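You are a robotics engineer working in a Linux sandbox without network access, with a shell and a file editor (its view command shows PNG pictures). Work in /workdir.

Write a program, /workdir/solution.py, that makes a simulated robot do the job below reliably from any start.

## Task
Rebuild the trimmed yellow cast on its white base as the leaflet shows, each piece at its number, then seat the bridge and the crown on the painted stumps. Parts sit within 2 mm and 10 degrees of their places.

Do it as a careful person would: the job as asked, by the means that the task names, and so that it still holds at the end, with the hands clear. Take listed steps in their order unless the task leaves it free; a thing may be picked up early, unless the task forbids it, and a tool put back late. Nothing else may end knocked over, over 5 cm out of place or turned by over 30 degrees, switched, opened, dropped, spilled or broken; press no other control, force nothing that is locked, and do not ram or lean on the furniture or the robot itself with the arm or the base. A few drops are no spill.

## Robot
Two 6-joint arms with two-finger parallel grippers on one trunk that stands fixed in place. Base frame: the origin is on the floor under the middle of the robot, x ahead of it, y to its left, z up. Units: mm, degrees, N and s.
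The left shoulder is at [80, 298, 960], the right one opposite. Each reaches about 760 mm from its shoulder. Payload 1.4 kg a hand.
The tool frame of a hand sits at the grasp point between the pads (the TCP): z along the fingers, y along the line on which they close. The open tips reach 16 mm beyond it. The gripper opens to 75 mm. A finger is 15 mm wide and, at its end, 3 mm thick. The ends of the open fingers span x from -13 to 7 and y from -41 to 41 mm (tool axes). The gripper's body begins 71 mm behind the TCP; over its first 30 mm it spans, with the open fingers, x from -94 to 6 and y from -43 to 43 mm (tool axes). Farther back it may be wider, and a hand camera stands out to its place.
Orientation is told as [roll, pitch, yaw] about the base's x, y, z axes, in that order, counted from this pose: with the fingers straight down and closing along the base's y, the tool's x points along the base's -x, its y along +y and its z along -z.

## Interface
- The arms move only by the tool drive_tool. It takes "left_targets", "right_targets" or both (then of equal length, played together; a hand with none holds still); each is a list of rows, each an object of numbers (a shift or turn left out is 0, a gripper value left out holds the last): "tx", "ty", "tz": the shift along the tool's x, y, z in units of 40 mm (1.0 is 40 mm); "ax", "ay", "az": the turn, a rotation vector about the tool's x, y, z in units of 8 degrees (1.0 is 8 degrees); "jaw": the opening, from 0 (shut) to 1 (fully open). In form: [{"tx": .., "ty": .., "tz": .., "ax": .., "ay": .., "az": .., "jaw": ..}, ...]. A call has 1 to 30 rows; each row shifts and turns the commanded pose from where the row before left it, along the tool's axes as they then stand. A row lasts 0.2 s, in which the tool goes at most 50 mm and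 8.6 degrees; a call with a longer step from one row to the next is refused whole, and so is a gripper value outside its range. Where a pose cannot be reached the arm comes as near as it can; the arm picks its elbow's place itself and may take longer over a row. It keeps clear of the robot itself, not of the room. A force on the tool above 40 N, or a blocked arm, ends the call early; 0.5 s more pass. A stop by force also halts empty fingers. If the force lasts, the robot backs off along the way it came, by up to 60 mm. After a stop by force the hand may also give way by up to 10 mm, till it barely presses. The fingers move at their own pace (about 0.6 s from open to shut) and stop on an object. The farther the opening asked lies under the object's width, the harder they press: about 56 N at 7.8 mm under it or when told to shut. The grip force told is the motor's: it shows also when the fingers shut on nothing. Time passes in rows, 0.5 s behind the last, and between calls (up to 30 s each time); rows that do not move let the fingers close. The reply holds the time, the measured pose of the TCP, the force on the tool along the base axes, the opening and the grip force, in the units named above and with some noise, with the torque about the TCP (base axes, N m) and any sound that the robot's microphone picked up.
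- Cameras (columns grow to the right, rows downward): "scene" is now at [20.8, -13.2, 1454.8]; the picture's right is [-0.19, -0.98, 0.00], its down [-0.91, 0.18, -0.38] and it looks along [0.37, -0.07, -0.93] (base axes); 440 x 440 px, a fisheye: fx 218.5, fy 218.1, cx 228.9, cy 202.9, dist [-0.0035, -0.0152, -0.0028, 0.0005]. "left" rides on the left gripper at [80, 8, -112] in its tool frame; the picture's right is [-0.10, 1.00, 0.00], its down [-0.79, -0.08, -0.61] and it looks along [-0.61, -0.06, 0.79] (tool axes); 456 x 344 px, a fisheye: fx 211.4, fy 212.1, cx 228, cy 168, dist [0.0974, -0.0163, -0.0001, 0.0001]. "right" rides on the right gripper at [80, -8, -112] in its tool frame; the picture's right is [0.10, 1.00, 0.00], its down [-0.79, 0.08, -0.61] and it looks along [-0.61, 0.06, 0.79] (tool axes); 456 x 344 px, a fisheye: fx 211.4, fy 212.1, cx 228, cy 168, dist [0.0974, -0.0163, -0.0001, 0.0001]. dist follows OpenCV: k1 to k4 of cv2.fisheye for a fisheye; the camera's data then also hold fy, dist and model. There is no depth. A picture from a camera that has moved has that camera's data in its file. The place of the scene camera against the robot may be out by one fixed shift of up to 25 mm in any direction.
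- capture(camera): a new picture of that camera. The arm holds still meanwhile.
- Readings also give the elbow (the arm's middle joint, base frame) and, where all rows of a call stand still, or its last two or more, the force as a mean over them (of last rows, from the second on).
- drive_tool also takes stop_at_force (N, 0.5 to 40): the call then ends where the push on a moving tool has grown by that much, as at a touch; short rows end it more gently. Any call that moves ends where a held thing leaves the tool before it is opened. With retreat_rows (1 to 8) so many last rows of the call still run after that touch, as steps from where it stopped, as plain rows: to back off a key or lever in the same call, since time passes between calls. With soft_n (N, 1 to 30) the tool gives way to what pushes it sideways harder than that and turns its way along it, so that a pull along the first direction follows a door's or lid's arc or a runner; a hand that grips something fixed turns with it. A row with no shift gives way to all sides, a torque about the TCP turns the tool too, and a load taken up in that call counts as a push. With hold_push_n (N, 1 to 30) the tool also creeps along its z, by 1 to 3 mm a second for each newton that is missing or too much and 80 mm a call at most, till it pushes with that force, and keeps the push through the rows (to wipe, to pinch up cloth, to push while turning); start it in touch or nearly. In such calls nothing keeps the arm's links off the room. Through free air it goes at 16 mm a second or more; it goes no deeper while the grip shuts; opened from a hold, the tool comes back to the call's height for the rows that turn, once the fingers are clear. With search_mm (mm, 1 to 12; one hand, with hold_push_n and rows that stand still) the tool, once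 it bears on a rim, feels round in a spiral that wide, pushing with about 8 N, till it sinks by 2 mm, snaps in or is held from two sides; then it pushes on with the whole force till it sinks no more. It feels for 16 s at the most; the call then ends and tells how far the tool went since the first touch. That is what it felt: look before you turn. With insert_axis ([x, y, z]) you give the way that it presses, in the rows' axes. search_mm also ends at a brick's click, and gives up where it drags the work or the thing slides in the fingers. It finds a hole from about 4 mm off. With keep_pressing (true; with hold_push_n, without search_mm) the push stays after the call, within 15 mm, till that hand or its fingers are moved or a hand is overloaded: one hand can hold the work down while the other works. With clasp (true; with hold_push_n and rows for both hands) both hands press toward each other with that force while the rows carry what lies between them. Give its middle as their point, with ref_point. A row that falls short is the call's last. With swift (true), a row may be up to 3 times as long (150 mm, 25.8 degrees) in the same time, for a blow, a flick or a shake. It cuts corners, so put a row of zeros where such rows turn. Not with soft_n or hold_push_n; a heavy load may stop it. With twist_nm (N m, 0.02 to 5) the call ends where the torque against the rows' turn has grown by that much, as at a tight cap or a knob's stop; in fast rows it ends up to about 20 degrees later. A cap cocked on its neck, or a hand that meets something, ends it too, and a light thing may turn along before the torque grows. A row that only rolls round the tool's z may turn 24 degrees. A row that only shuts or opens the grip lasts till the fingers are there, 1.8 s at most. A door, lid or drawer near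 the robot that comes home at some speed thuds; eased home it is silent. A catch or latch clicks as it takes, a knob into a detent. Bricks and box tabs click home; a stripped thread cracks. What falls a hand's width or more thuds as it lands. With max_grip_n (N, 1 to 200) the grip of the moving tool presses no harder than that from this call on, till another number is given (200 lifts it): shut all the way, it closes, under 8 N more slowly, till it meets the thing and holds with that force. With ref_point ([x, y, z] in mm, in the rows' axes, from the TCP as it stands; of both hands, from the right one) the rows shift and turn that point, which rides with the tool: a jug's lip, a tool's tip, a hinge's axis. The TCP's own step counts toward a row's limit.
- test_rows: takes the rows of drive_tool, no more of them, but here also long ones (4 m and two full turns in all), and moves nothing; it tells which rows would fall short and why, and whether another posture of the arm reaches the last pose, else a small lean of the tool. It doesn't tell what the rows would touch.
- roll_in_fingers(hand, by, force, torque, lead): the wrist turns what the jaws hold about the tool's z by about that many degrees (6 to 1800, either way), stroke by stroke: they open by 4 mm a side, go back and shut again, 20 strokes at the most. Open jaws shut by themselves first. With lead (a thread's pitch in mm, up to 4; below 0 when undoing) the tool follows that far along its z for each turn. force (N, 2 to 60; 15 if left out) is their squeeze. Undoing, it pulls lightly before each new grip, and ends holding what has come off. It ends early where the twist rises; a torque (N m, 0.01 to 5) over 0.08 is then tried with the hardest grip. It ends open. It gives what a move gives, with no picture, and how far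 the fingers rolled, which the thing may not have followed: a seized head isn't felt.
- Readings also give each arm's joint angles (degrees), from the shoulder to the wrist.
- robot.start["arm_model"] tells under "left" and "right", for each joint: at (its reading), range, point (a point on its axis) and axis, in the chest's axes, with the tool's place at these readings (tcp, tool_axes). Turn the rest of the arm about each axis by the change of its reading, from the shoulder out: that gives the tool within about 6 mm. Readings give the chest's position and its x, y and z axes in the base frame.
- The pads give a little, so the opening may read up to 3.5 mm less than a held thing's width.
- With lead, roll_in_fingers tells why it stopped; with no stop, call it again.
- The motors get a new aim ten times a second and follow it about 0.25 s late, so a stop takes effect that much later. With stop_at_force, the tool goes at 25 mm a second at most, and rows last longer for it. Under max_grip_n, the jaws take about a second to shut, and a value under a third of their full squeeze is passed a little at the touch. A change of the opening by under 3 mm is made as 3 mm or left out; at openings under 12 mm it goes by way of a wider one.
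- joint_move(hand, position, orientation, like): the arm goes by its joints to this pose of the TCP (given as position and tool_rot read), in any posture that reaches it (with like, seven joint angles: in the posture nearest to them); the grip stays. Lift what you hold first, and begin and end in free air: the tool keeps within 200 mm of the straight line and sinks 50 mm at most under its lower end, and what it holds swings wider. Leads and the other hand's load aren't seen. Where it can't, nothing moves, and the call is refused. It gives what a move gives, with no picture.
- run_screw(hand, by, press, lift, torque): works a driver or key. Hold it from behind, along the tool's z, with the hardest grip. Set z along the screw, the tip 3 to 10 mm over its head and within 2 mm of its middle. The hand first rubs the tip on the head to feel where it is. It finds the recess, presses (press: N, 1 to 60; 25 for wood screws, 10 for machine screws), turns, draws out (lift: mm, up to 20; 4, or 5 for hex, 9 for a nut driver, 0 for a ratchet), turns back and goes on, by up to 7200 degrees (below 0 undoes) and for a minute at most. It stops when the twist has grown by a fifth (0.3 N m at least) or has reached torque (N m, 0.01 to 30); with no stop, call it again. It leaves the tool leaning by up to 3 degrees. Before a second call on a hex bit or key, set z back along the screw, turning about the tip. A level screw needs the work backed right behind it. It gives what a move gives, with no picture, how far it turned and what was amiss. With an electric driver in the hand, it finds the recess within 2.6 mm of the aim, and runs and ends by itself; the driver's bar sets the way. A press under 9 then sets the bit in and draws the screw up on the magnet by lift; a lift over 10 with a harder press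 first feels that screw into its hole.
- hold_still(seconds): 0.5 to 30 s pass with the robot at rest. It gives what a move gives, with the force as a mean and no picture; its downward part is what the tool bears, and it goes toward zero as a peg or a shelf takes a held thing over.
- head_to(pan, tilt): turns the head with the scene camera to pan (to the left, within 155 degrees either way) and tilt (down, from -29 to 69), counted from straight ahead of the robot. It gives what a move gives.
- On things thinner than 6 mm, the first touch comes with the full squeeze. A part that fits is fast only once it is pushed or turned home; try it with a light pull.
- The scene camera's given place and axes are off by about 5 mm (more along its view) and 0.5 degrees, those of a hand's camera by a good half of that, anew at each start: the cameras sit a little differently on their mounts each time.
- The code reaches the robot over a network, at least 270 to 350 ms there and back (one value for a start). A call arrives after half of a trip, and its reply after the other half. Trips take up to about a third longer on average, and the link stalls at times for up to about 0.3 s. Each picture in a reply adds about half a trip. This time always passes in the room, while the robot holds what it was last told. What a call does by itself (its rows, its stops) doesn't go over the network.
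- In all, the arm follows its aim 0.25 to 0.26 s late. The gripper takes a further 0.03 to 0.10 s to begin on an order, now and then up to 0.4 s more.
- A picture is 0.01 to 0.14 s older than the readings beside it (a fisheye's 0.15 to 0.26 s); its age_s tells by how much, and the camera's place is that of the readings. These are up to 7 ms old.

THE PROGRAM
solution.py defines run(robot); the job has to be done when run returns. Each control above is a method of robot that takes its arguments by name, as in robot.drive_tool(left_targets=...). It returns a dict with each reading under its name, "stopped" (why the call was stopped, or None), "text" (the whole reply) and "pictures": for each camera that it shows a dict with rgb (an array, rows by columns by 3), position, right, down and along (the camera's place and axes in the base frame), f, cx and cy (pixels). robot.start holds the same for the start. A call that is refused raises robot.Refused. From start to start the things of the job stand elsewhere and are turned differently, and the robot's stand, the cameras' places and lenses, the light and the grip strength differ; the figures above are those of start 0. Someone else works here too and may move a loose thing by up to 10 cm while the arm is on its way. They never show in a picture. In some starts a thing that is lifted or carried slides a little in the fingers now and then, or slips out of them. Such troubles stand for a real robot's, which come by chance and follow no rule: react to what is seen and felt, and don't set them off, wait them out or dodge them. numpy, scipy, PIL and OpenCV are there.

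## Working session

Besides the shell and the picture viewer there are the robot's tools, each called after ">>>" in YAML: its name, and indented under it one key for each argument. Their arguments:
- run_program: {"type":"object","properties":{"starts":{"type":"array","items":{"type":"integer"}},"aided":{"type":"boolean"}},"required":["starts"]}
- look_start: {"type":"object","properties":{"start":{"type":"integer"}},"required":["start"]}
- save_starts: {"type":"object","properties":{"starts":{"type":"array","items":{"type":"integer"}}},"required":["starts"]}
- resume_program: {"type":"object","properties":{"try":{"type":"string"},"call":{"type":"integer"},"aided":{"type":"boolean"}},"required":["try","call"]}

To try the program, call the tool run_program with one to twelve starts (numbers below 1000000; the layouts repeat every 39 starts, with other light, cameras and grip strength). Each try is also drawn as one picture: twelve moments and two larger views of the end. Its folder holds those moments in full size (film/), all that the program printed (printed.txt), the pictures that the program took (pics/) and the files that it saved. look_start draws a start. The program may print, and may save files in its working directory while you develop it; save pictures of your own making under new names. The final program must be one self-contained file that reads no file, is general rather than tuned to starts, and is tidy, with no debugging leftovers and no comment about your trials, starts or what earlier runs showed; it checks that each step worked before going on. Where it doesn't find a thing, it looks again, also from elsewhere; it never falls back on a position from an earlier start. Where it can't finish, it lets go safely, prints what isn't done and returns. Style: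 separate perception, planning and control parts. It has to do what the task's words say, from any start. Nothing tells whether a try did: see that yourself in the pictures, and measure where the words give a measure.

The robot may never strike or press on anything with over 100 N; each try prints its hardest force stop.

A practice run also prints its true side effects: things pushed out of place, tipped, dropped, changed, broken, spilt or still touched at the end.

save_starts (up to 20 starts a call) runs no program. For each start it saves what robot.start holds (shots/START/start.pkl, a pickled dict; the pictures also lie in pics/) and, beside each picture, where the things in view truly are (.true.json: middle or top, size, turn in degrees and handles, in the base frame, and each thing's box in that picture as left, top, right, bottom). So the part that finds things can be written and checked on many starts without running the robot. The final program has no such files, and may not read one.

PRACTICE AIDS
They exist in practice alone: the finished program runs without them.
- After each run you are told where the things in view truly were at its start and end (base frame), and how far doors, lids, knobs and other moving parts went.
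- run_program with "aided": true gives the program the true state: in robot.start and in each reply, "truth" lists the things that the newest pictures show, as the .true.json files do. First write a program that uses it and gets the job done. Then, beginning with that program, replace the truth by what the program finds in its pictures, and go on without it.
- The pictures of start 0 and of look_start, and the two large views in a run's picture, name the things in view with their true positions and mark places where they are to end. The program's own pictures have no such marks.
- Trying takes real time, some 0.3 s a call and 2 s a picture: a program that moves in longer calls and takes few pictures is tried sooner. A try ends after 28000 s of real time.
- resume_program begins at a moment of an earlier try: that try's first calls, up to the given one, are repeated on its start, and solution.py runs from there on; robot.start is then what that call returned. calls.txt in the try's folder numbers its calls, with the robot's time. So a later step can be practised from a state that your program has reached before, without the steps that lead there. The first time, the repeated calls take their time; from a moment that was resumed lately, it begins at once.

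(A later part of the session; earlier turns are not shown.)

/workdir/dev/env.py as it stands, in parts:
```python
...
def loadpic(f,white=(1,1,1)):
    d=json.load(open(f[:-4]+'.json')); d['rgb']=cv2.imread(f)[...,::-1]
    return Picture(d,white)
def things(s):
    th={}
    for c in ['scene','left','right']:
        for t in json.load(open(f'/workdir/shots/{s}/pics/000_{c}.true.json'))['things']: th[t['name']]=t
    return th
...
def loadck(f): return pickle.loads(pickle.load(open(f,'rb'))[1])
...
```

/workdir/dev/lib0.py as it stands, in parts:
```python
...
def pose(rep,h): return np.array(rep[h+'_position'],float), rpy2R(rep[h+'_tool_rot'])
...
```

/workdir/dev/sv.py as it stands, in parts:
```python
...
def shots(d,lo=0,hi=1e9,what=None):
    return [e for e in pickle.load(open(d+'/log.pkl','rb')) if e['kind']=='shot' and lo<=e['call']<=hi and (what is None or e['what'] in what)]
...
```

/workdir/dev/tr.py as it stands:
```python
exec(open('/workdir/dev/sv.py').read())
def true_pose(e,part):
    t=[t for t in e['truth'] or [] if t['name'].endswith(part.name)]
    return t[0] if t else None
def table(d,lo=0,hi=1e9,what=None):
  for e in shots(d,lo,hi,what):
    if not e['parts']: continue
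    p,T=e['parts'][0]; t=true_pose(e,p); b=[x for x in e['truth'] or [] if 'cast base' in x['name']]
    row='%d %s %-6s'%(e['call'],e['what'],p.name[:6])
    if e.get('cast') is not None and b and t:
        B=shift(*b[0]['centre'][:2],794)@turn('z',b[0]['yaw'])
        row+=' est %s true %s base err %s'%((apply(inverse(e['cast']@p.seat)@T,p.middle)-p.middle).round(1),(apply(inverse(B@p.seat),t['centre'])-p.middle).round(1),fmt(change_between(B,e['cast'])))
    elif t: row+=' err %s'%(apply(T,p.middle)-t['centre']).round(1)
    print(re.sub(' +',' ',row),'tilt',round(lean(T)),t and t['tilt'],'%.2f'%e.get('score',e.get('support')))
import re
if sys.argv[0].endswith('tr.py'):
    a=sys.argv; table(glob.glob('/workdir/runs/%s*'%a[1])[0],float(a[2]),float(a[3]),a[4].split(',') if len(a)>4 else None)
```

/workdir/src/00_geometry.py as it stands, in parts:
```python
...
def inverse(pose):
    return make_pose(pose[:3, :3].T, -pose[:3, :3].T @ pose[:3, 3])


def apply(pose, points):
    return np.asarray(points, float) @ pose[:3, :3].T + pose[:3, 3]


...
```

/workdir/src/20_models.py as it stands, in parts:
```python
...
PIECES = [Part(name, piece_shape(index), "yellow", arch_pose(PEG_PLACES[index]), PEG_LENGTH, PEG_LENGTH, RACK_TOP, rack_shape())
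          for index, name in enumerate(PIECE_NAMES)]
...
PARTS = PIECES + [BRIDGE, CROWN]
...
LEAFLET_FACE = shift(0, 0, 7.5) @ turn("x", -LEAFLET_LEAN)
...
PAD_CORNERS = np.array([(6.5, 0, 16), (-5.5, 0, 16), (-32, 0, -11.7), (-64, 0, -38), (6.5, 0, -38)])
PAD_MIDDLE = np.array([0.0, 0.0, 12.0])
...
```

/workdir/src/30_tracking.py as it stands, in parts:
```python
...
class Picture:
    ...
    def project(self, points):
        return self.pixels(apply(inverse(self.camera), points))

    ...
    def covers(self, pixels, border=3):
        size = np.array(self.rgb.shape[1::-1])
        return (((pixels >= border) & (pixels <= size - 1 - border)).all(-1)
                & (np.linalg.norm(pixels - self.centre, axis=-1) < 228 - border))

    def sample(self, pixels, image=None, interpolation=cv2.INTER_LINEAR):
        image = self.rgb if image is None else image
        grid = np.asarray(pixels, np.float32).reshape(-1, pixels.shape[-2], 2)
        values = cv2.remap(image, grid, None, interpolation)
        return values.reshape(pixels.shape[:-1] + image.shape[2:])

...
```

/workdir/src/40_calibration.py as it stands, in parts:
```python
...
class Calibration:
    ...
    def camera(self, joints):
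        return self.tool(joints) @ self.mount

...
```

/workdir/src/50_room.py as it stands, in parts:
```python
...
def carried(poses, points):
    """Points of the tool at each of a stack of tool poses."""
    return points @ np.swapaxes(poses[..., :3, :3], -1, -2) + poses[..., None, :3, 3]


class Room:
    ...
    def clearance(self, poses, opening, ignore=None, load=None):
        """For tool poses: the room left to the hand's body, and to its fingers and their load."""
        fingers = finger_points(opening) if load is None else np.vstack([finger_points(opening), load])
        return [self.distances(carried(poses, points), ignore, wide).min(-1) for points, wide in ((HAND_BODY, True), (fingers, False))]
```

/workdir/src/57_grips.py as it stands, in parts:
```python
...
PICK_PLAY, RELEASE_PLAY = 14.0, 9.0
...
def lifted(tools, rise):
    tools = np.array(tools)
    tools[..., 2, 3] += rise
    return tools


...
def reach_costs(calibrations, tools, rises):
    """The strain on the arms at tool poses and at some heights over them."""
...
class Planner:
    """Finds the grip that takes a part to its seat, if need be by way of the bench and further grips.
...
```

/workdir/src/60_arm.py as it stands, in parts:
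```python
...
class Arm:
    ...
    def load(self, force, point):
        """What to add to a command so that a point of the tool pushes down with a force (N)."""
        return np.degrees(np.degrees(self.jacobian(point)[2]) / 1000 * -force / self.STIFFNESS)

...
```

>>> run_program:
  starts: [0,4]
  aided: true

```text
start 0: the program ran to its end; ended at 1011 s after 453 calls; force stops 0; side effects: none; picture: runs/026_start0/film.png
truly, at the start (base frame, mm): white cast base middle [465.0, 83.0, 767.0], turned -34.0 degrees; gap piece middle [518.0, 201.0, 751.0], turned -60.0 degrees; blue die middle [478.0, 254.0, 754.0], turned 89.0 degrees; short front piece middle [363.0, 137.0, 760.0], turned -41.0 degrees; long front piece middle [358.0, 9.0, 755.0], turned 125.0 degrees; green die middle [274.0, 50.0, 754.0], turned 173.0 degrees; molar piece middle [435.0, -38.0, 745.0], turned 65.0 degrees; porcelain bridge middle [412.0, 196.0, 766.0], turned -41.0 degrees; wooden die rack middle [362.0, 137.0, 753.0], turned -41.0 degrees; wooden die rack middle [589.0, 34.0, 753.0], turned -46.0 degrees; bur stand middle [603.0, -130.0, 751.0], turned -45.0 degrees; cast leaflet middle [703.0, 215.0, 873.0], turned -45.0 degrees; black sanding drum middle [669.0, -25.0, 767.0], turned -45.0 degrees
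truly, at the end (base frame, mm): white cast base middle [465.0, 83.0, 767.0], turned -34.0 degrees; red die middle [451.0, 108.0, 798.0], turned -120.0 degrees; gap piece middle [447.0, 98.0, 795.0], turned -110.0 degrees; blue die middle [377.0, 54.0, 743.0], turned 134.0 degrees; short front piece middle [363.0, 137.0, 760.0], turned -41.0 degrees; long front piece middle [358.0, 9.0, 755.0], turned 125.0 degrees; green die middle [274.0, 50.0, 754.0], turned 173.0 degrees; molar piece middle [458.0, -101.0, 745.0], turned 54.0 degrees; porcelain bridge middle [412.0, 196.0, 766.0], turned -41.0 degrees; porcelain crown middle [616.0, 60.0, 766.0], turned -46.0 degrees; wooden die rack middle [362.0, 137.0, 753.0], turned -41.0 degrees; wooden die rack middle [589.0, 34.0, 753.0], turned -46.0 degrees; blue polishing lens middle [650.0, -6.0, 764.0], turned -45.0 degrees; bur stand middle [603.0, -130.0, 751.0], turned -45.0 degrees; black sanding drum middle [669.0, -25.0, 767.0], turned -45.0 degrees; green polishing cone middle [688.0, -44.0, 770.0], turned -45.0 degrees
100 via ready
102 via ready
CK 0 118
118 [('long ', 1.35, 0, ''), ('gap p', 1.31, 0, ''), ('red d', 1.23, 0, ''), ('short', 1.37, 0, 'R'), ('blue ', 1.13, 0, ''), ('green', 1.25, 0, ''), ('crown', 1.02, 0, 'R'), ('bridg', 1.06, 0, 'R')]
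Trouble: the fingers do not get to the red die
159 pick red die left tilt -15 off 1.9 tries 5 [-1.06 0.53 -0.15 0.26 -0.77 -1.48] w 14.0 13.0 sc 1.37
177 in  [-0.1 -4.1 10.7] [-1.1 -1. 6.5] P[-0.5 -0.3 1.3] P[-0.3 -0.4 1.2] aim [-0.7 0.1 10.5] h 0.5 [-1.6 0.3 1.9]
182 check [0.3 -0.4 1. -4.8 0.1 -4.4] 1.31
CK 1 182
197 pick gap piece left tilt 0 off 1.4 tries 2 [-0.43 0.11 -0.57 1.35 -0.27 -0.38] w 14.0 13.0 sc 1.22
223 in  [1.3 -4.1 12.7] [-1.2 0.2 8.6] P[-1. 0.3 8.1] P[-1.7 0.6 2.3] aim [-1.3 0.1 11.4] h 0.1 [-0.3 0.2 -0.2]
228 check [0.5 -0. 1.1 2.9 -1. -0.3] 1.26
CK 2 228
241 pick blue die left tilt 0 off 1.4 tries 1 [-0.54 -0.46 -0.14 1.05 -0.23 2.51] w 14.0 13.2 sc 1.32
250 put [0.5 -0.2 1.1 -0.1 -0.4 0.]
Trouble: the blue die is not where it was
337 pick blue die left tilt 5 off 2.1 tries 1 [0.94 0.43 0.18 4.26 2.81 -0.5] w 14.0 13.0 sc 0.99
346 put [1.2 -0.8 0.8 -0.1 -0.2 -0.1]
375 pick blue die left tilt -47 off 2.4 tries 5 [-2.06 1.73 -1.09 -0.2 -0.26 -0.45] w 14.0 13.2 sc 1.03
384 put [-0.3 0.1 -0.7 -0.1 -0.7 0.1]
Trouble: the fingers do not get to the blue die
434 pick blue die left tilt -47 off 1.3 tries 5 [-1.36 0.69 -0.92 0.37 -0.27 1.14] w 14.0 13.0 sc 0.98
443 put [0.2 -1.7 2.2 -0.4 -0.1 0.1]
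Trouble: the blue die is not where it was
Traceback (most recent call last):
  File "solution.py", line 2497, in run
    w.place(part); checkpoint(str(k+1),w)
    ~~~~~~~^^^^^^
  File "solution.py", line 2453, in place
    raise Trouble("the %s could not be seated" % part.name)
<run_path>.Trouble: the blue die could not be seated

453 cpu 107

start 4: the program ran to its end; ended at 1038 s after 473 calls; force stops 0; side effects: none; picture: runs/026_start4/film.png
truly, at the start (base frame, mm): white cast base middle [463.0, 97.0, 767.0], turned -54.0 degrees; red die middle [631.0, 73.0, 754.0], turned -141.0 degrees; gap piece middle [580.0, 115.0, 751.0], turned -67.0 degrees; short front piece middle [364.0, 153.0, 760.0], turned -43.0 degrees; long front piece middle [509.0, -133.0, 755.0], turned -120.0 degrees; green die middle [328.0, 43.0, 754.0], turned 167.0 degrees; molar piece middle [557.0, -181.0, 745.0], turned -16.0 degrees; porcelain bridge middle [414.0, 210.0, 766.0], turned -43.0 degrees; wooden die rack middle [363.0, 152.0, 753.0], turned -43.0 degrees; cast leaflet middle [671.0, 234.0, 873.0], turned -38.0 degrees; wooden die rack middle [528.0, -25.0, 753.0], turned -50.0 degrees
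truly, at the end (base frame, mm): white cast base middle [463.0, 97.0, 767.0], turned -54.0 degrees; red die middle [458.0, 126.0, 798.0], turned -140.0 degrees; gap piece middle [451.0, 118.0, 795.0], turned -129.0 degrees; blue die middle [387.0, -12.0, 747.0], turned -121.0 degrees; short front piece middle [364.0, 153.0, 760.0], turned -43.0 degrees; long front piece middle [509.0, -133.0, 755.0], turned -120.0 degrees; green die middle [328.0, 43.0, 754.0], turned 167.0 degrees; molar piece middle [557.0, -181.0, 745.0], turned -16.0 degrees; porcelain bridge middle [414.0, 210.0, 766.0], turned -43.0 degrees; porcelain crown middle [557.0, 0.0, 766.0], turned -50.0 degrees; wooden die rack middle [528.0, -25.0, 753.0], turned -50.0 degrees; wooden die rack middle [363.0, 152.0, 753.0], turned -43.0 degrees; bur stand middle [603.0, -130.0, 751.0], turned -45.0 degrees; blue polishing lens middle [650.0, -6.0, 764.0], turned -45.0 degrees; black sanding drum middle [669.0, -25.0, 767.0], turned -45.0 degrees; green polishing cone middle [688.0, -44.0, 770.0], turned -45.0 degrees
CK 0 106
106 [('blue ', 1.18, 0, ''), ('gap p', 1.5, 0, ''), ('short', 1.48, 0, 'R'), ('red d', 1.34, 0, ''), ('green', 1.31, 0, ''), ('long ', 1.45, 0, ''), ('molar', 1.3, 90, ''), ('bridg', 1.12, 0, 'R'), ('crown', 1.07, 0, 'R')]
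120 pick red die left tilt -38 off None tries 3 [0.07 0.05 -0.55 0.1 0.3 -1.06] w 9.7 8.3 sc 1.29
123 slid [3. -0.8 0.2 2.5 -1. -0.7]
138 in  [-0.2 -3.9 11.1] [0.8 -2.2 6.9] P[0.4 -1.9 4.3] P[0. -2.5 1.1] aim [-0.1 -1.7 10.7] h -0.0 [-0.5 1.1 -0.3]
143 check [-0. -0.4 1.1 -2.4 0.6 2.2] 1.44
CK 1 143
160 pick gap piece left tilt -22 off 0.7 tries 2 [1.22 -0.75 0.03 -0.84 0.01 -1.36] w 10.8 10.2 sc 1.53
169 put [1.4 -1.7 2.4 -0.4 -0.3 -0.1]
186 pick gap piece left tilt 0 off 2.3 tries 1 [0.02 -0.32 -0.15 0.1 -1.02 0.44] w 14.0 13.1 sc 1.30
212 in  [2.3 -3.3 11.1] [-0.2 -0.5 9.5] [-0.2 -0.5 9.3] [-0.2 0.4 8.2] P[-0.3 0. 2.6] P[-0.3 -0.3 1.2] P[-0.4 -0.2 1.2] aim [0.1 0.1 9.9] h 0.9 [0.5 -0.2 -0.8]
217 check [0.2 -0.1 1.1 3.5 0.7 2.5] 1.34
CK 2 217
235 pick blue die left tilt -15 off None tries 5 [2. -0.05 1.14 0.44 0.37 0.43] w 14.0 13.1 sc 1.35
244 put [1.9 0.3 -1.1 -0.2 -0.6 0.1]
261 pick blue die left tilt 8 off 1.2 tries 1 [0.9 -0.07 0.57 0.12 -0.56 2.16] w 14.0 13.2 sc 1.08
270 put [-0.7 1. 0.9 -0.1 -0. 0.]
283 pick blue die left tilt 0 off None tries 0 [0.09 0.54 0.16 0.08 0.51 0.13] w 14.0 13.3 sc 1.34
293 put [2.6 -0.9 0.2 -0.2 -0.3 0.]
308 pick blue die left tilt 0 off 2.7 tries 0 [0.99 -0.24 -0.36 0.03 0.06 -3.87] w 14.0 13.2 sc 1.15
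317 put [0.8 -1.4 0.5 -0.2 -0.3 -0.]
Trouble: the blue die is not where it was
Trouble: the blue die is not where it was
460 pick blue die right tilt 0 off 2.7 tries 1 [0.14 0.42 0.06 -2.2 -0.19 0.27] w 7.7 5.9 sc 1.43
469 put [0.5 -0.5 5. 0.2 -0.2 -0.1]
Traceback (most recent call last):
  File "solution.py", line 2497, in run
    w.place(part); checkpoint(str(k+1),w)
    ~~~~~~~^^^^^^
  File "solution.py", line 2453, in place
    raise Trouble("the %s could not be seated" % part.name)
<run_path>.Trouble: the blue die could not be seated

473 cpu 91
```

```bash
cd /workdir && python dev/tr.py 026_start4 230 475 | cut -c1-110; python dev/sv.py 026_start4 232 320 - 20 45
```

```text
230 sight blue d err [ 1.7 4.3 -0.3] tilt 0 0 1.36
232 sight blue d err [ 1.5 4.6 -0.7] tilt 0 0 1.35
234 sight blue d err [ 1.7 4.5 -0.5] tilt 1 0 1.35
238 held blue d err [ 1.9 4.6 -0.5] tilt 2 1 1.29
241 held blue d err [ 2.1 1.5 -0.6] tilt 0 1 1.27
248 sight blue d err [ 1.7 1.3 -1.5] tilt 0 0 1.25
251 sight blue d err [ 0.9 2.7 -2. ] tilt 0 0 0.86
253 sight blue d err [0.3 2.8 0.8] tilt 0 0 0.79
256 sight blue d err [1.5 2.3 0.7] tilt 0 0 1.01
258 sight blue d err [0.6 2.3 1.2] tilt 1 0 0.97
260 sight blue d err [0.9 2.1 1. ] tilt 0 0 1.08
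264 held blue d err [ 1.8 2. -0.4] tilt 1 1 1.20
267 held blue d err [ 1.3 -0.1 0.9] tilt 1 0 0.94
274 sight blue d err [ 0.6 -0.6 -0.3] tilt 0 0 0.82
278 sight blue d err [ 1.2 0.2 -0.3] tilt 0 0 1.29
280 sight blue d err [ 2.1 0.2 -0.8] tilt 0 0 1.25
282 sight blue d err [ 1.9 -0.2 0.4] tilt 0 0 1.34
286 held blue d err [ 2.1 -0.1 -0.1] tilt 1 0 1.29
290 held blue d err [0.6 0.8 0.4] tilt 1 2 1.34
297 sight blue d err [ 0.9 -0. -1.5] tilt 0 0 1.07
300 sight blue d err [ 1.6 0.4 -0.6] tilt 0 0 0.92
302 sight blue d err [2. 0.8 1. ] tilt 0 0 1.07
305 sight blue d err [2.4 1.1 2.1] tilt 0 0 1.23
307 sight blue d err [2. 0.8 1.7] tilt 0 0 1.15
311 held blue d err [0.8 0.3 0.9] tilt 1 1 1.27
314 held blue d err [ 2.2 -0.1 1.2] tilt 1 0 1.45
321 sight blue d err [-4.4 -8.4 8.9] tilt 0 90 0.11
384 sight blue d err [ 41.9 -14.9 0.2] tilt 92 90 -0.03
446 sight blue d err [ 1.3 2.8 -1.7] tilt 92 90 1.31
448 sight blue d err [-1.1 3.5 0.2] tilt 93 90 1.34
450 sight blue d err [ 1. 2.6 -1.5] tilt 94 90 1.32
452 sight blue d err [-1.1 2.6 0. ] tilt 92 90 1.41
455 sight blue d err [-0.4 1.5 2.7] tilt 92 90 1.20
457 sight blue d err [-1.4 1.5 2.9] tilt 94 90 1.09
459 sight blue d err [-1.7 1.3 2.9] tilt 94 90 1.43
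463 held blue d err [-0.8 0.9 2.7] tilt 94 90 1.03
466 held blue d err [2.5 0.3 3.3] tilt 90 86 1.30
473 sight blue d err [-1. 1.9 -5.1] tilt 89 90 1.08
```

View /workdir/dev/a.png

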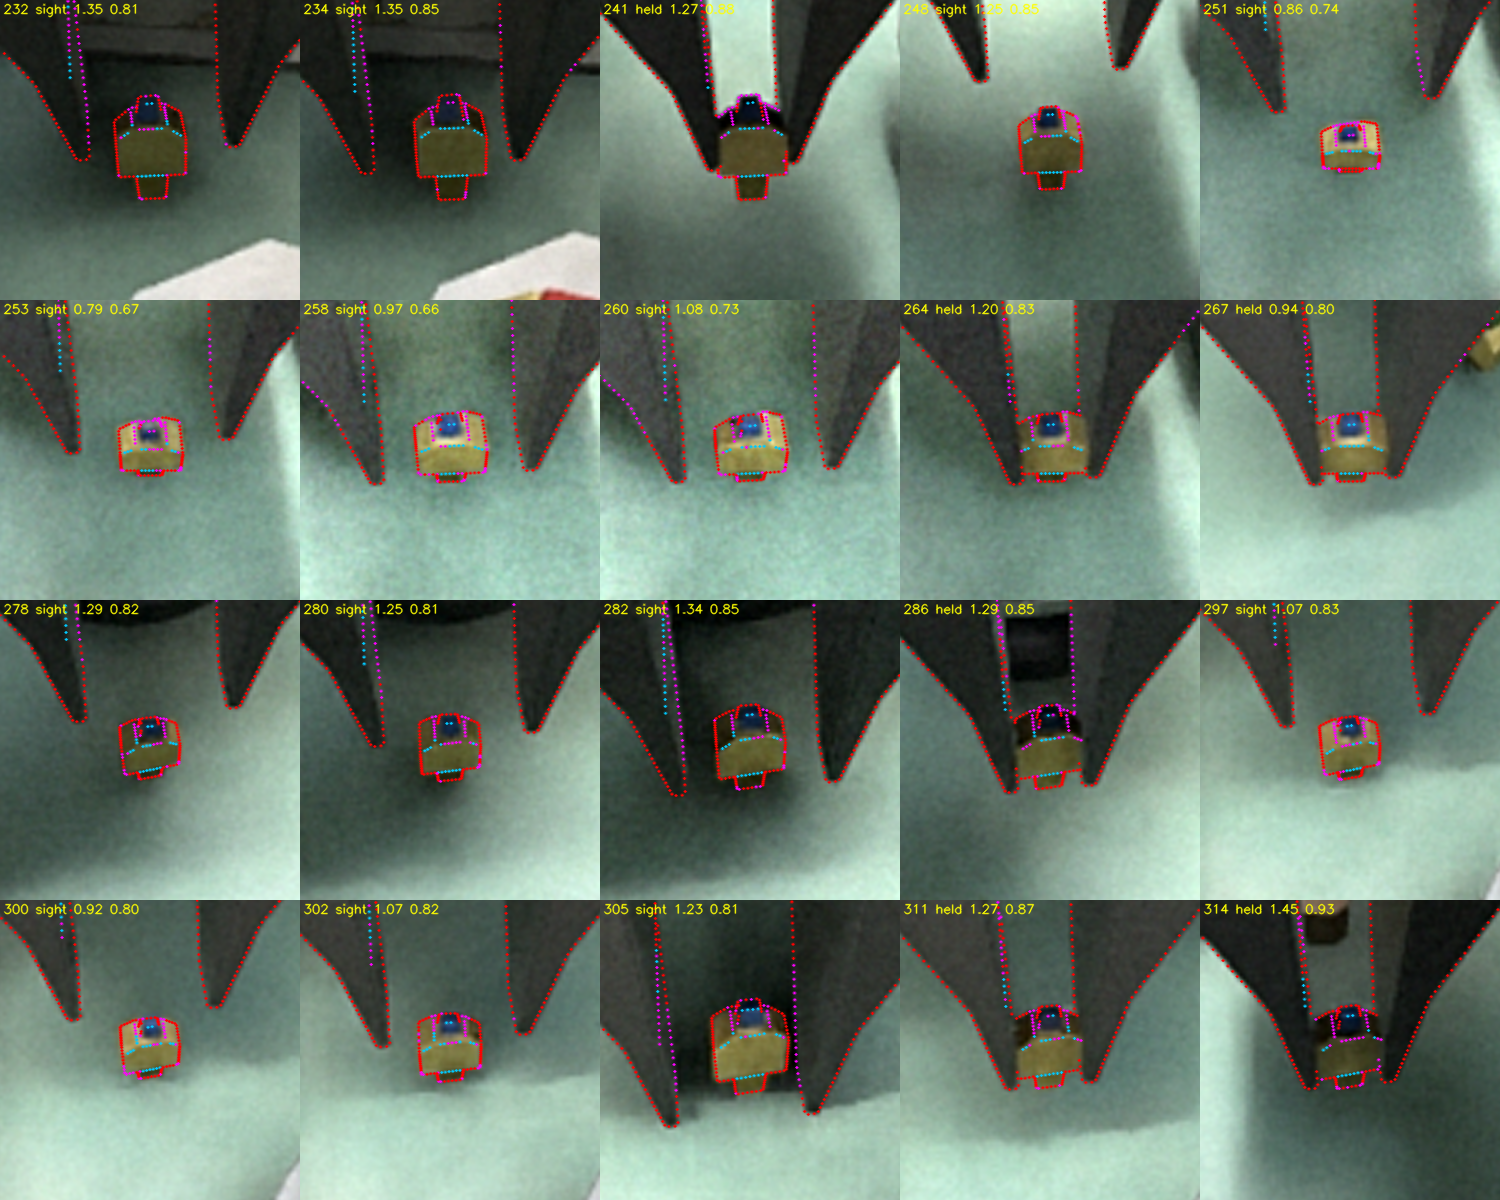

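```bash
cd /workdir && cat > dev/t_dest.py <<'E'
exec(open('/workdir/dev/sv.py').read().split("if sys.argv[0]")[0])
run,ck=sys.argv[1:3]
w,=loadck(f'runs/{run}/ck_{ck}.pkl'); room=w.room; part=PARTS[int(ck)]; cals=[a.calibration for a in w.arms]
pl=Planner(part,room,cals); G=pl.grips
def why(held,width,arm):
    g=inverse(held); T=(room.base@part.seat@g)[None]; hover=pl.SEAT_HOVER+part.foot-part.seat[2,3]; s=.3*part.entry
    return 'tilt %d yaw %d pad %s reach %s low %.1f shut %s open %s hover %s'%(np.degrees(np.arcsin(g[2,0])),np.degrees(np.arctan2(g[0,1],g[1,1])),apply(g,PAD_MIDDLE).round(1),reach_costs(cals,T,(0,hover))[arm].round(1),carried(T,PAD_CORNERS)[...,2].min()-room.base[2,3],
      *[np.ravel(room.clearance(lifted(T,h),o,part)).round(1) for h,o in((s,width),(s,width+RELEASE_PLAY),(hover,width))])
for e in shots('runs/'+run,0,1e9,['held']):
    if e['parts'][0][0] is part: print(e['call'],why(e['held'],e['opening']+1,int(e['hand']=='right')))
tot=pl.finish+pl.own
for arm in (0,1):
  print('arm',arm,np.isfinite(tot[arm]).sum(),'of',len(G.costs))
  for k in np.argsort(tot[arm])[:8]:
    if np.isfinite(tot[arm,k]): print('  %.2f own %.2f w %.1f'%(tot[arm,k],G.costs[k],G.widths[k]),why(inverse(G.poses[k]),G.widths[k],arm))
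E
python dev/t_dest.py 026_start4 2; python dev/t_dest.py 026_start0 2
```

```text
238 tilt -14 yaw 0 pad [1.2 0.1 7.9] reach [0.1] low 2.3 shut [70.9 -0.1] open [70.9  4. ] hover [90.8 45.1]
241 tilt -14 yaw 0 pad [1.2 0.1 7.6] reach [0.1] low 2.1 shut [71.1 -0.1] open [71.1  4.1] hover [91.  26.8]
264 tilt 7 yaw 0 pad [0.3 0.1 7.4] reach [0.] low 2.7 shut [79.8 -0.4] open [79.8  4. ] hover [119.7  45.4]
267 tilt 7 yaw 0 pad [-0.8 -0.3  7.1] reach [0.] low 2.4 shut [80.  -1.1] open [80.   3.4] hover [119.9  32.5]
286 tilt 0 yaw -180 pad [3.4 0.1 6.8] reach [0.] low 2.8 shut [92.7 -0.1] open [92.7  4. ] hover [119.5  45.6]
290 tilt 0 yaw -179 pad [ 3.4 -0.7  7. ] reach [0.] low 3.0 shut [92.3 -0.9] open [92.3  3.5] hover [119.5  45.7]
311 tilt 0 yaw -180 pad [2.4 0.1 7.4] reach [0.] low 3.4 shut [93.3 -0.3] open [93.3  4.1] hover [118.1  46.2]
314 tilt 0 yaw 179 pad [ 2.7 -0.6  7.3] reach [0.] low 3.2 shut [92. -1.] open [92.   3.5] hover [117.9  45.9]
463 tilt -88 yaw 90 pad [ 0.1 -0.1  1.6] reach [inf] low -6.4 shut [-60.6  -4. ] open [-60.6  -4. ] hover [-20.7  19.5]
466 tilt -88 yaw 89 pad [ 0.2 -0.   1.8] reach [inf] low -6.0 shut [-60.3  -3.8] open [-60.3  -4. ] hover [-20.5  19.5]
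arm 0 73 of 1315
  0.70 own 0.19 w 14.0 tilt 0 yaw 0 pad [2.  0.1 7. ] reach [0.] low 3.0 shut [92.9 -0.2] open [92.9  4. ] hover [126.   45.8]
  0.71 own 0.14 w 14.0 tilt 0 yaw 0 pad [1.  0.1 7. ] reach [0.] low 3.0 shut [92.9 -0.3] open [92.9  4.1] hover [125.1  45.8]
  0.74 own 0.19 w 14.0 tilt 0 yaw -180 pad [3.  0.1 7. ] reach [0.] low 3.0 shut [92.9 -0.3] open [92.9  3.8] hover [118.5  45.8]
  0.76 own 0.14 w 14.0 tilt 0 yaw 0 pad [0.  0.1 7. ] reach [0.] low 3.0 shut [92.9 -0.5] open [92.9  3.9] hover [124.2  45.8]
  0.91 own 0.28 w 14.0 tilt -7 yaw 0 pad [2.  0.1 8. ] reach [0.1] low 3.2 shut [88.4 -0.1] open [88.4  3.9] hover [108.3  46. ]
  0.94 own 0.26 w 14.0 tilt -7 yaw 0 pad [1.  0.1 8. ] reach [0.1] low 3.2 shut [87.5 -0.2] open [87.5  4.1] hover [107.5  46. ]
  1.02 own 0.29 w 14.0 tilt 7 yaw -180 pad [2.  0.1 8. ] reach [0.1] low 3.3 shut [81.  -0.4] open [81.   3.6] hover [103.  46.]
  1.03 own 0.31 w 14.0 tilt -7 yaw 0 pad [0.  0.1 8. ] reach [0.1] low 3.2 shut [86.7 -0.4] open [86.7  4. ] hover [106.6  46. ]
arm 1 16 of 1315
  1.51 own 0.72 w 14.0 tilt -22 yaw -180 pad [-0.   0.1 10. ] reach [0.3] low 3.8 shut [77.5  0.6] open [77.5  3.7] hover [112.5  46.6]
  1.59 own 0.53 w 14.0 tilt -29 yaw -180 pad [-1.   0.1 10. ] reach [0.] low 3.3 shut [67.4  0.2] open [67.4  3.9] hover [94.6 46.1]
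  1.61 own 0.59 w 14.0 tilt -29 yaw -180 pad [-0.   0.1 10. ] reach [0.] low 3.3 shut [67.4  0.4] open [67.4  4.1] hover [94.6 46.1]
  1.62 own 0.54 w 14.0 tilt -29 yaw -180 pad [-2.   0.1 10. ] reach [0.] low 3.3 shut [67.4  0.1] open [67.4  3.8] hover [94.6 46.1]
  1.69 own 0.59 w 14.0 tilt -22 yaw -180 pad [-1.   0.1 10. ] reach [0.4] low 3.8 shut [77.5 -0.1] open [77.5  3.6] hover [112.5  46.6]
  1.78 own 0.65 w 14.0 tilt -29 yaw -180 pad [-3.   0.1 10. ] reach [0.] low 3.3 shut [67.4 -0.1] open [67.4  3.6] hover [94.6 46.1]
  1.84 own 0.60 w 14.0 tilt -22 yaw -180 pad [-2.   0.1 10. ] reach [0.5] low 3.8 shut [76.8 -0.2] open [76.8  3.5] hover [112.5  46.6]
  2.02 own 0.79 w 14.0 tilt -37 yaw -180 pad [-1.   0.1 11. ] reach [0.1] low 3.9 shut [60.3  1.2] open [60.3  4.1] hover [84.7 46.7]
244 tilt -1 yaw -180 pad [3.5 0.1 7.1] reach [0.] low 3.0 shut [93.  -0.1] open [93.   4.2] hover [132.8  45.8]
247 tilt 0 yaw 178 pad [ 3.7 -0.3  7.5] reach [0.] low 3.4 shut [93.4 -0.7] open [93.4  3.7] hover [133.2  46.2]
340 tilt 85 yaw 180 pad [-2.9  0.1  4.3] reach [inf] low -63.6 shut [-103.3  -31.8] open [-103.3  -31.8] hover [-63.4  -7.6]
343 tilt 85 yaw -179 pad [-3.3 -0.5  4.5] reach [inf] low -62.9 shut [-99.8 -31.1] open [-99.8 -31.2] hover [-60.   -6.9]
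378 tilt 45 yaw -180 pad [-7.1  0.1  2.3] reach [0.3] low -8.1 shut [26.7 -2.3] open [26.7 -2.3] hover [46.6 19.6]
381 tilt 45 yaw -179 pad [-6.5 -0.1  2.8] reach [0.3] low -8.0 shut [26.7 -2.1] open [26.7 -1.9] hover [46.6 20.1]
437 tilt 45 yaw -180 pad [-6.9  0.1  3.5] reach [0.3] low -6.5 shut [28.6 -2.8] open [28.6 -1.1] hover [48.5 20.8]
440 tilt 44 yaw -178 pad [-7.   0.   3.6] reach [0.3] low -6.1 shut [28.3 -2.7] open [28.3 -1.2] hover [48.3 20.8]
arm 0 53 of 1315
  0.70 own 0.19 w 14.0 tilt 0 yaw 0 pad [2.  0.1 7. ] reach [0.] low 3.0 shut [92.9 -0.2] open [92.9  4. ] hover [132.8  45.8]
  0.70 own 0.14 w 14.0 tilt 0 yaw 0 pad [1.  0.1 7. ] reach [0.] low 3.0 shut [92.9 -0.3] open [92.9  4.1] hover [132.8  45.8]
  0.74 own 0.19 w 14.0 tilt 0 yaw -180 pad [3.  0.1 7. ] reach [0.] low 3.0 shut [92.9 -0.3] open [92.9  3.8] hover [132.8  45.8]
  0.75 own 0.14 w 14.0 tilt 0 yaw 0 pad [0.  0.1 7. ] reach [0.] low 3.0 shut [92.9 -0.5] open [92.9  3.9] hover [132.8  45.8]
  0.88 own 0.28 w 14.0 tilt -7 yaw 0 pad [2.  0.1 8. ] reach [0.] low 3.2 shut [92.4 -0.1] open [92.4  3.9] hover [132.3  46. ]
  0.91 own 0.26 w 14.0 tilt -7 yaw 0 pad [1.  0.1 8. ] reach [0.] low 3.2 shut [92.4 -0.2] open [92.4  4.1] hover [132.3  46. ]
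  0.99 own 0.29 w 14.0 tilt 7 yaw -180 pad [2.  0.1 8. ] reach [0.] low 3.3 shut [81.  -0.4] open [81.   3.6] hover [120.8  46. ]
  1.00 own 0.31 w 14.0 tilt -7 yaw 0 pad [0.  0.1 8. ] reach [0.] low 3.2 shut [92.4 -0.4] open [92.4  4. ] hover [132.3  46. ]
arm 1 16 of 1315
  1.34 own 0.72 w 14.0 tilt -22 yaw -180 pad [-0.   0.1 10. ] reach [0.1] low 3.8 shut [77.5  0.6] open [77.5  3.7] hover [112.5  46.6]
  1.44 own 0.59 w 14.0 tilt -22 yaw -180 pad [-1.   0.1 10. ] reach [0.1] low 3.8 shut [77.5 -0.1] open [77.5  3.6] hover [112.5  46.6]
  1.50 own 0.60 w 14.0 tilt -22 yaw -180 pad [-2.   0.1 10. ] reach [0.1] low 3.8 shut [76.8 -0.2] open [76.8  3.5] hover [112.5  46.6]
  1.69 own 0.76 w 14.0 tilt -22 yaw -180 pad [-3.   0.1 10. ] reach [0.1] low 3.8 shut [75.8 -0.3] open [75.8  3.4] hover [112.5  46.6]
  1.70 own 0.53 w 14.0 tilt -29 yaw -180 pad [-1.   0.1 10. ] reach [0.1] low 3.3 shut [67.4  0.2] open [67.4  3.9] hover [94.6 46.1]
  1.71 own 0.59 w 14.0 tilt -29 yaw -180 pad [-0.   0.1 10. ] reach [0.1] low 3.3 shut [67.4  0.4] open [67.4  4.1] hover [94.6 46.1]
  1.73 own 0.54 w 14.0 tilt -29 yaw -180 pad [-2.   0.1 10. ] reach [0.1] low 3.3 shut [67.4  0.1] open [67.4  3.8] hover [94.6 46.1]
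  1.89 own 0.65 w 14.0 tilt -29 yaw -180 pad [-3.   0.1 10. ] reach [0.1] low 3.3 shut [67.4 -0.1] open [67.4  3.6] hover [94.6 46.1]
```

```bash
cd /workdir && python dev/tr.py 026_start0 118 160 | cut -c1-110;  python dev/tr.py 026_start0 236 475 | cut -c1-110; sed -n '244,258p' runs/026_start0/calls.txt | cut -c1-200; python - <<'E'
import pickle
exec(open('/workdir/dev/env.py').read())
for r in ('026_start0','026_start4'):
  L=pickle.load(open(f'runs/{r}/log.pkl','rb'))
  print([(e['call'],round(e['z'],1),round(e['moved'],1)) for e in L if e['kind']=='lower'])
E
```

```text
122 sight red di err [3.1 1.4 1.8] tilt 0 0 1.01
124 sight red di err [3.2 1.3 1.2] tilt 0 0 1.16
126 sight red di err [ 2.6 -1.9 4. ] tilt 0 0 1.08
128 sight red di err [ 3.2 -1.2 2.8] tilt 0 0 1.06
130 sight red di err [ 2.5 -1.9 4.2] tilt 1 0 1.08
132 sight red di err [ 3. -0.6 2.9] tilt 0 0 1.21
134 sight red di err [ 2.8 -1.7 3.9] tilt 0 0 1.04
136 sight red di err [ 3. -0.9 2.9] tilt 0 0 1.23
141 sight red di err [ 4.4 1.1 -1.1] tilt 0 0 1.31
143 sight red di err [ 2.3 -0.7 0.1] tilt 0 0 1.29
146 sight red di err [ 1.7 -0.7 0.8] tilt 0 0 1.32
148 sight red di err [ 2.3 -1. 0.8] tilt 1 0 1.39
150 sight red di err [ 1.5 -0.7 0.8] tilt 0 0 1.38
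152 sight red di err [ 1.9 -0.9 0.8] tilt 1 0 1.40
154 sight red di err [ 1.6 -0.8 1. ] tilt 0 0 1.38
156 sight red di err [ 2.5 -1.2 0.4] tilt 1 0 1.39
158 sight red di err [ 2.2 -1.1 0.5] tilt 0 0 1.37
236 sight blue d err [2. 2.5 1. ] tilt 1 0 1.33
238 sight blue d err [1.9 0.6 0.3] tilt 0 0 1.35
240 sight blue d err [1.4 0.7 0.4] tilt 0 0 1.32
244 held blue d err [ 1.2 0.8 -0.1] tilt 0 0 1.39
247 held blue d err [0.9 1. 0.9] tilt 1 0 1.32
254 sight blue d err [-1.1 -9.7 10.5] tilt 0 90 -0.13
327 sight blue d err [2.1 0.2 0.7] tilt 93 90 1.08
329 sight blue d err [2.4 0.6 1.4] tilt 91 90 1.03
332 sight blue d err [3. 2.8 2.5] tilt 91 90 1.03
334 sight blue d err [2.9 3.1 2.8] tilt 90 90 1.02
336 sight blue d err [2.9 3.3 2.8] tilt 89 90 0.99
340 held blue d err [1.7 3. 1.2] tilt 88 90 1.03
343 held blue d err [0.6 0.4 0.2] tilt 90 92 1.04
350 sight blue d err [ 1.4 -0.5 0.8] tilt 92 90 1.14
353 sight blue d err [ 7.7 -4.2 -1.1] tilt 90 90 1.12
355 sight blue d err [ 8.9 -2.1 -0.6] tilt 91 90 1.10
357 sight blue d err [10.1 -6.4 -1.3] tilt 93 90 1.17
359 sight blue d err [ 8.9 -2. -0. ] tilt 91 90 1.14
362 sight blue d err [ 6.6 -3.5 0.6] tilt 91 90 0.95
364 sight blue d err [ 6.5 -1.7 0.7] tilt 91 90 0.99
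366 sight blue d err [ 7.2 -1.7 0.5] tilt 92 90 1.10
368 sight blue d err [ 6.2 -1. 1. ] tilt 91 90 1.07
370 sight blue d err [ 5.3 -0.6 0.9] tilt 91 90 0.97
372 sight blue d err [ 6. -0.7 0.7] tilt 91 90 1.02
374 sight blue d err [ 5.9 -0.7 0.6] tilt 90 90 1.03
378 held blue d err [ 5.5 -0.8 0.6] tilt 91 90 0.76
381 held blue d err [ 5.9 -0.5 -0.9] tilt 89 89 0.98
388 sight blue d err [ 8.9 -2.9 -1.8] tilt 90 90 1.22
391 sight blue d err [ 8.8 -0.7 -2.1] tilt 91 90 1.20
393 sight blue d err [11.4 -0.8 -1.6] tilt 92 90 1.13
395 sight blue d err [10.3 -0.8 -0.6] tilt 93 90 1.12
397 sight blue d err [10.8 -0.5 -0.4] tilt 92 90 0.89
399 sight blue d err [10.3 -0.7 -0.3] tilt 92 90 0.91
401 sight blue d err [ 8.8 -0.7 -0.1] tilt 91 90 0.93
403 sight blue d err [ 9.5 -0.9 -0.3] tilt 91 90 0.97
405 sight blue d err [10.2 -1.1 -0.4] tilt 91 90 0.94
407 sight blue d err [ 9.6 -0.7 -0.3] tilt 92 90 0.88
412 sight blue d err [ 9.7 -2.8 -2.4] tilt 90 90 1.29
414 sight blue d err [ 8.8 -0.9 -0.8] tilt 91 90 1.23
416 sight blue d err [10.4 -2.4 -1.4] tilt 91 90 1.20
418 sight blue d err [ 8.8 0.8 -1. ] tilt 91 90 1.19
421 sight blue d err [ 7.1 -0.7 -0.2] tilt 92 90 1.01
423 sight blue d err [ 8.6 -1.7 -0.1] tilt 92 90 1.01
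425 sight blue d err [ 6.8 -1.5 0.1] tilt 92 90 0.98
427 sight blue d err [ 6.6 -1.7 0.2] tilt 92 90 0.93
429 sight blue d err [ 8.3 -1.9 -0. ] tilt 92 90 0.97
431 sight blue d err [ 8.6 -2. -0. ] tilt 92 90 0.97
433 sight blue d err [ 7.4 -1.6 -0.1] tilt 92 90 0.98
437 held blue d err [ 6.5 -1.1 -1.6] tilt 92 90 0.93
440 held blue d err [6.2 3. 2. ] tilt 89 89 1.10
447 sight blue d err [8.4 4.6 1.2] tilt 91 90 1.05
451 sight blue d err [0.3 5.4 1.3] tilt 93 90 0.52
244 585.6 s capture
245 588.9 s drive_tool
246 590.0 s joint_move
247 590.3 s capture
248 592.9 s drive_tool
249 595.1 s drive_tool
250 597.3 s drive_tool
251 598.4 s drive_tool
252 599.9 s drive_tool
253 602.6 s drive_tool
254 603.0 s capture
255 604.4 s joint_move
256 606.2 s drive_tool
257 609.8 s drive_tool
258 610.1 s capture
[(145, np.float64(1.5), np.float64(-0.1)), (189, np.float64(1.2), np.float64(0.1)), (235, np.float64(1.4), np.float64(0.2)), (250, np.float64(0.8), np.float64(-0.3)), (331, np.float64(1.7), np.float64(-0.2)), (346, np.float64(1.7), np.float64(0.9)), (361, np.float64(2.0), np.float64(-0.0)), (384, np.float64(-0.1), np.float64(0.7)), (420, np.float64(1.1), np.float64(0.1)), (443, np.float64(2.1), np.float64(-0.2))]
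[(152, np.float64(0.9), np.float64(0.5)), (169, np.float64(2.5), np.float64(0.1)), (180, np.float64(2.3), np.float64(0.2)), (244, np.float64(-0.7), np.float64(0.4)), (255, np.float64(1.3), np.float64(0.4)), (270, np.float64(1.1), np.float64(0.2)), (293, np.float64(0.2), np.float64(-0.1)), (304, np.float64(2.5), np.float64(0.1)), (317, np.float64(0.7), np.float64(0.2)), (454, np.float64(2.2), np.float64(-0.1)), (469, np.float64(4.9), np.float64(-0.1))]
```

```bash
cd /workdir && cat > dev/t_rel.py <<'E'
exec(open('/workdir/dev/sv.py').read().split("if sys.argv[0]")[0])
last=None
for e in shots(glob.glob('/workdir/runs/%s*'%sys.argv[1])[0],float(sys.argv[2]),float(sys.argv[3])):
    p,T=e['parts'][0]; tip=apply(e['tool'],PAD_MIDDLE)
    print(e['call'],e['what'],(apply(T,(0,0,5))-tip).round(1),'tip',tip.round(1),'q',e['joints'].round(1) if last is None else (e['joints']-last).round(2)); last=e['joints']
E
python dev/t_rel.py 026_start0 120 160; python dev/t_rel.py 026_start0 352 376;  python dev/t_rel.py 026_start0 390 434
```

```text
122 sight [ -1.    2.6 -31.7] tip [546.9 128.7 788.5] q [15.3 65.  45.8 69.1 91.2 93.8]
124 sight [  0.8   0.7 -22.1] tip [545.2 130.6 778.2] q [ 0.   -0.01  2.31 -2.03  0.41  0.52]
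126 sight [-0.8 -2.1  1.5] tip [546.2 130.1 757.5] q [ 0.    1.41  2.06 -3.65 -0.06  0.56]
128 sight [-0.3  0.6 -4.4] tip [546.3 128.1 762.1] q [ 0.    0.1  -1.18  1.21 -0.62  0.  ]
130 sight [ 0.1 -1.1 -0.4] tip [545.2 129.2 759.5] q [ 0.   -0.09  0.72 -0.64  0.26 -0.76]
132 sight [-0.7  2.  -5.3] tip [546.4 127.2 763.1] q [ 0.    0.03 -0.81  0.59 -0.51  0.24]
134 sight [-1.4 -0.7 -3.5] tip [547.  129.  762.4] q [ 0.   -0.    0.08  0.01  0.58  0.62]
136 sight [-1.1  1.  -7.2] tip [546.9 128.  765. ] q [ 0.    0.05 -0.66  0.86 -0.34  0.86]
141 sight [  2.8   1.3 -31.8] tip [544.4 129.7 785.7] q [  5.08  -6.96   7.99 -15.48   3.33 -86.73]
143 sight [ -3.1  -0.3 -25.1] tip [548.3 129.5 780.2] q [-0.09  0.47  0.45 -1.7   0.09 -0.06]
146 sight [-2.3 -0.8  8.9] tip [546.9 129.9 746.9] q [ 0.    2.3   3.41 -5.71 -0.    0.09]
148 sight [ 0.   0.1 -1.2] tip [545.1 128.8 757. ] q [-0.   -0.57 -1.37  2.47 -0.76 -0.9 ]
150 sight [-2.9  1.6 -6. ] tip [547.2 127.6 761.8] q [ 0.    0.16 -1.46  1.24  0.21  1.36]
152 sight [-1.3  0.  -5.5] tip [546.  129.  761.2] q [ 0.   -0.02  0.15  0.17 -0.   -1.09]
154 sight [-1.7  0.5 -5.4] tip [546.1 128.7 761.3] q [ 0.   -0.04  0.07 -0.11 -0.    0.24]
156 sight [ 0.8 -0.7 -3.7] tip [544.4 129.5 759. ] q [ 0.    0.04  0.44 -0.18 -0.02 -0.23]
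158 sight [-2.   0.6 -4.2] tip [547.1 128.2 759.6] q [ 0.   -0.08  0.06 -0.66  0.    0.37]
353 sight [  6.   -4.3 -31.3] tip [511.  190.6 773.3] q [  9.1  33.9 121.6 -18.7  72.7 -19.1]
355 sight [  2.5   3.3 -16.2] tip [515.7 185.3 758.7] q [ 3.47  2.66 -0.12 -3.47  7.85  0.53]
357 sight [ -0.5  -4.4 -18.6] tip [519.9 188.6 760.3] q [-1.88  0.39 -0.78  0.31 -4.34 -2.95]
359 sight [ -1.6   5.1 -16. ] tip [519.8 183.5 759.1] q [ 2.03  0.15  2.22 -5.04  4.98  5.15]
362 sight [-4.3 -1.2 -6.9] tip [520.1 188.3 750.6] q [-1.32  1.57 -1.21  1.27 -2.87 -3.72]
364 sight [-0.7  2.4 -7.3] tip [516.4 186.5 751.1] q [ 0.78 -0.59  0.74  0.06  1.16 -0.5 ]
366 sight [-0.2  1.8 -7.3] tip [516.6 187.2 751. ] q [ 0.    0.   -0.17  0.34  0.26  0.22]
368 sight [-1.1  2.2 -7.1] tip [516.5 187.5 751.2] q [ 0.   -0.07 -0.22  0.54  0.17  0.34]
370 sight [-2.5  2.8 -7.1] tip [517.1 187.2 751. ] q [ 0.    0.1  -0.44  0.7  -0.4  -1.6 ]
372 sight [-1.7  2.3 -7.1] tip [516.9 187.6 750.9] q [ 0.   -0.02 -0.07  0.2   0.24  0.63]
374 sight [-1.6  2.3 -7. ] tip [516.8 187.7 750.7] q [ 0.    0.02 -0.07  0.14  0.08  0.29]
391 sight [ -2.2   3.7 -31.6] tip [460.2 263.9 772.6] q [  6.1  24.5 140.4 -30.3  88.6 -11.9]
393 sight [  4.3   0.7 -16.3] tip [456.2 266.8 757.8] q [ 0.    3.25  1.88 -5.76  0.87  0.3 ]
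395 sight [  0.6   1.9 -15. ] tip [458.8 265.6 757.5] q [ 0.52  0.5  -0.25 -0.79  1.69  3.4 ]
397 sight [ 2.8  1.7 -7.8] tip [457.2 266.2 750.5] q [ 0.43  2.23  1.81 -5.64  0.95 -0.55]
399 sight [-0.1  0.8 -8.2] tip [459.5 266.9 751. ] q [ 0.    0.36 -0.   -0.95 -0.3  -2.44]
401 sight [-1.9  1.2 -8.2] tip [459.8 266.6 751.3] q [ 0.   -0.02 -0.04  0.05 -0.38 -1.19]
403 sight [-1.4  1.  -8.6] tip [460.  266.5 751.5] q [ 0.   -0.08 -0.12  0.34 -0.26 -1.03]
405 sight [-1.   1.1 -8.8] tip [460.3 266.3 751.5] q [ 0.   -0.04 -0.21  0.44 -0.25 -0.77]
407 sight [-1.4  1.4 -8.6] tip [460.1 266.3 751.3] q [ 0.    0.01  0.02 -0.02  0.19  0.81]
412 sight [ -0.7  -2.2 -31.1] tip [459.5 267.8 771.8] q [-2.54 -5.95 -1.82  9.84 -5.23 -0.01]
414 sight [ -3.3   4.1 -17. ] tip [461.2 263.3 759.3] q [ 2.89  3.06 -1.48 -0.41  5.5   1.69]
416 sight [  2.5  -0.7 -16.8] tip [457.  266.6 758.6] q [-1.02 -0.23  1.69 -2.12 -0.7   2.69]
418 sight [ -2.5   4.2 -17.4] tip [460.4 265.  759.6] q [ 1.04  0.29 -0.55 -0.13  2.08  0.65]
421 sight [-1.1 -0.3 -7.2] tip [457.3 268.  750.1] q [-1.59  1.84  0.45 -1.71 -3.49 -3.18]
423 sight [ 0.3 -0.8 -7.1] tip [457.4 267.4 750.1] q [-0.54  0.27  0.68 -1.77 -1.25  0.49]
425 sight [-1.2  0.5 -6.6] tip [457.2 266.4 749.9] q [ 0.    0.06  0.05 -0.13 -0.34  0.  ]
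427 sight [-1.6  0.7 -6.8] tip [457.3 266.  750.1] q [ 0.   -0.09 -0.16  0.42 -0.32 -0.89]
429 sight [ 0.1  0.2 -7.2] tip [457.3 266.3 750.2] q [ 0.   -0.1  -0.15  0.44  0.11  0.04]
431 sight [ 0.7  0.5 -7.1] tip [457.1 265.9 750.2] q [ 0.   -0.04 -0.06  0.19  0.01  0.68]
433 sight [-1.   1.3 -6.9] tip [457.6 265.5 749.9] q [ 0.    0.18 -0.02 -0.31  0.    0.49]
```

```bash
cd /workdir && python - <<'E'
exec(open('/workdir/dev/env.py').read())
for f in sorted(glob.glob('runs/02*/ck_0.pkl')+glob.glob('runs/02*/ck_survey.pkl')):
    try: w,=loadck(f)
    except Exception as e: print(f,'err'); continue
    m=w.room.loose.get(PIECES[6]); print(f,m and (m.pose[2,:3].round(2),m.pose[:3,3].round(),round(m.score,2)))
for s in range(20):
    th=things(s); print(s,[(k[:5],t['tilt']) for k,t in th.items() if t.get('tilt')])
print([(r[2,:3].round(2)) for r in PIECES[6].rests])
print([(r[2,:3].round(2)) for r in PIECES[2].rests])
E
ls runs/026_start4/pics | head -20; ls dev/*.png
```

```text
runs/021_start5/ck_survey.pkl None
runs/021_start7/ck_survey.pkl None
runs/022_start5/ck_0.pkl (array([-1.  , -0.03,  0.01]), array([450.,  21., 745.]), np.float64(1.43))
runs/023_start2/ck_0.pkl (array([1.  , 0.09, 0.  ]), array([332., -19., 746.]), np.float64(1.19))
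runs/023_start5/ck_0.pkl (array([-1.  , -0.04,  0.01]), array([452.,  20., 745.]), np.float64(1.44))
runs/025_start4/ck_0.pkl (array([-1.  , -0.02,  0.  ]), array([ 557., -187.,  745.]), np.float64(1.28))
runs/026_start0/ck_0.pkl None
runs/026_start4/ck_0.pkl (array([-1.  , -0.01, -0.  ]), array([ 556., -185.,  745.]), np.float64(1.3))
0 [('molar', 90), ('black', 1)]
1 [('molar', 90)]
2 [('molar', 90), ('black', 1)]
3 []
4 [('molar', 90)]
5 [('molar', 90)]
6 [('molar', 90)]
7 [('molar', 90)]
8 [('molar', 90)]
9 [('molar', 90), ('black', 1)]
10 [('molar', 90), ('black', 1)]
11 [('molar', 90)]
12 [('molar', 90)]
13 [('molar', 90)]
14 [('molar', 90), ('black', 1)]
15 [('molar', 90)]
16 [('gap p', 6), ('molar', 90)]
17 [('molar', 90), ('black', 1)]
18 [('molar', 90)]
19 [('molar', 90)]
[array([0., 0., 1.]), array([ 1.  , -0.05, -0.01]), array([-1.  , -0.04,  0.01]), array([-0.,  0., -1.]), array([ 0.  , -0.96, -0.27]), array([ 0.  ,  0.97, -0.25])]
[array([0., 0., 1.]), array([ 1.  , -0.07,  0.  ]), array([-1.  , -0.09,  0.  ]), array([-0.,  1.,  0.]), array([ 0., -1., -0.]), array([ 0.  , -0.82, -0.57]), array([-0.,  0., -1.]), array([ 0.  ,  0.84, -0.55])]
000_left.json
000_left.png
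000_right.json
000_right.png
000_scene.json
000_scene.png
008_scene.json
008_scene.png
011_left.json
011_left.png
013_left.json
013_left.png
016_left.json
016_left.png
020_left.json
020_left.png
023_left.json
023_left.png
026_left.json
026_left.png
dev/a.png
dev/b.png
dev/c.png
```

```bash
cd /workdir && python - <<'E'
exec(open('/workdir/dev/env.py').read())
w,=loadck('runs/026_start4/ck_0.pkl'); F=w.room.leaflet@LEAFLET_FACE
best=[]
for f in sorted(glob.glob('runs/026_start4/pics/*_left.png')+glob.glob('runs/026_start4/pics/*_right.png')):
    p=loadpic(f); c=apply(F,[(x,0,z) for x in(-150,0,150) for z in(30,150,270)]); best.append((p.covers(p.project(c)).sum()-np.linalg.norm(p.camera[:3,3]-c[4])/200,f))
f=max(best)[1]; print(max(best)); p=loadpic(f)
x,z=np.meshgrid(np.arange(-230,230,.4),np.arange(320,-20,-.4)); im=p.sample(p.project(apply(F,np.dstack([x,0*x,z]))),interpolation=cv2.INTER_CUBIC)
cv2.imwrite('dev/a.png',np.uint8(np.clip(im,0,255))[...,::-1])
E
```

```text
(np.float64(7.847877678456236), 'runs/026_start4/pics/099_left.png')
```

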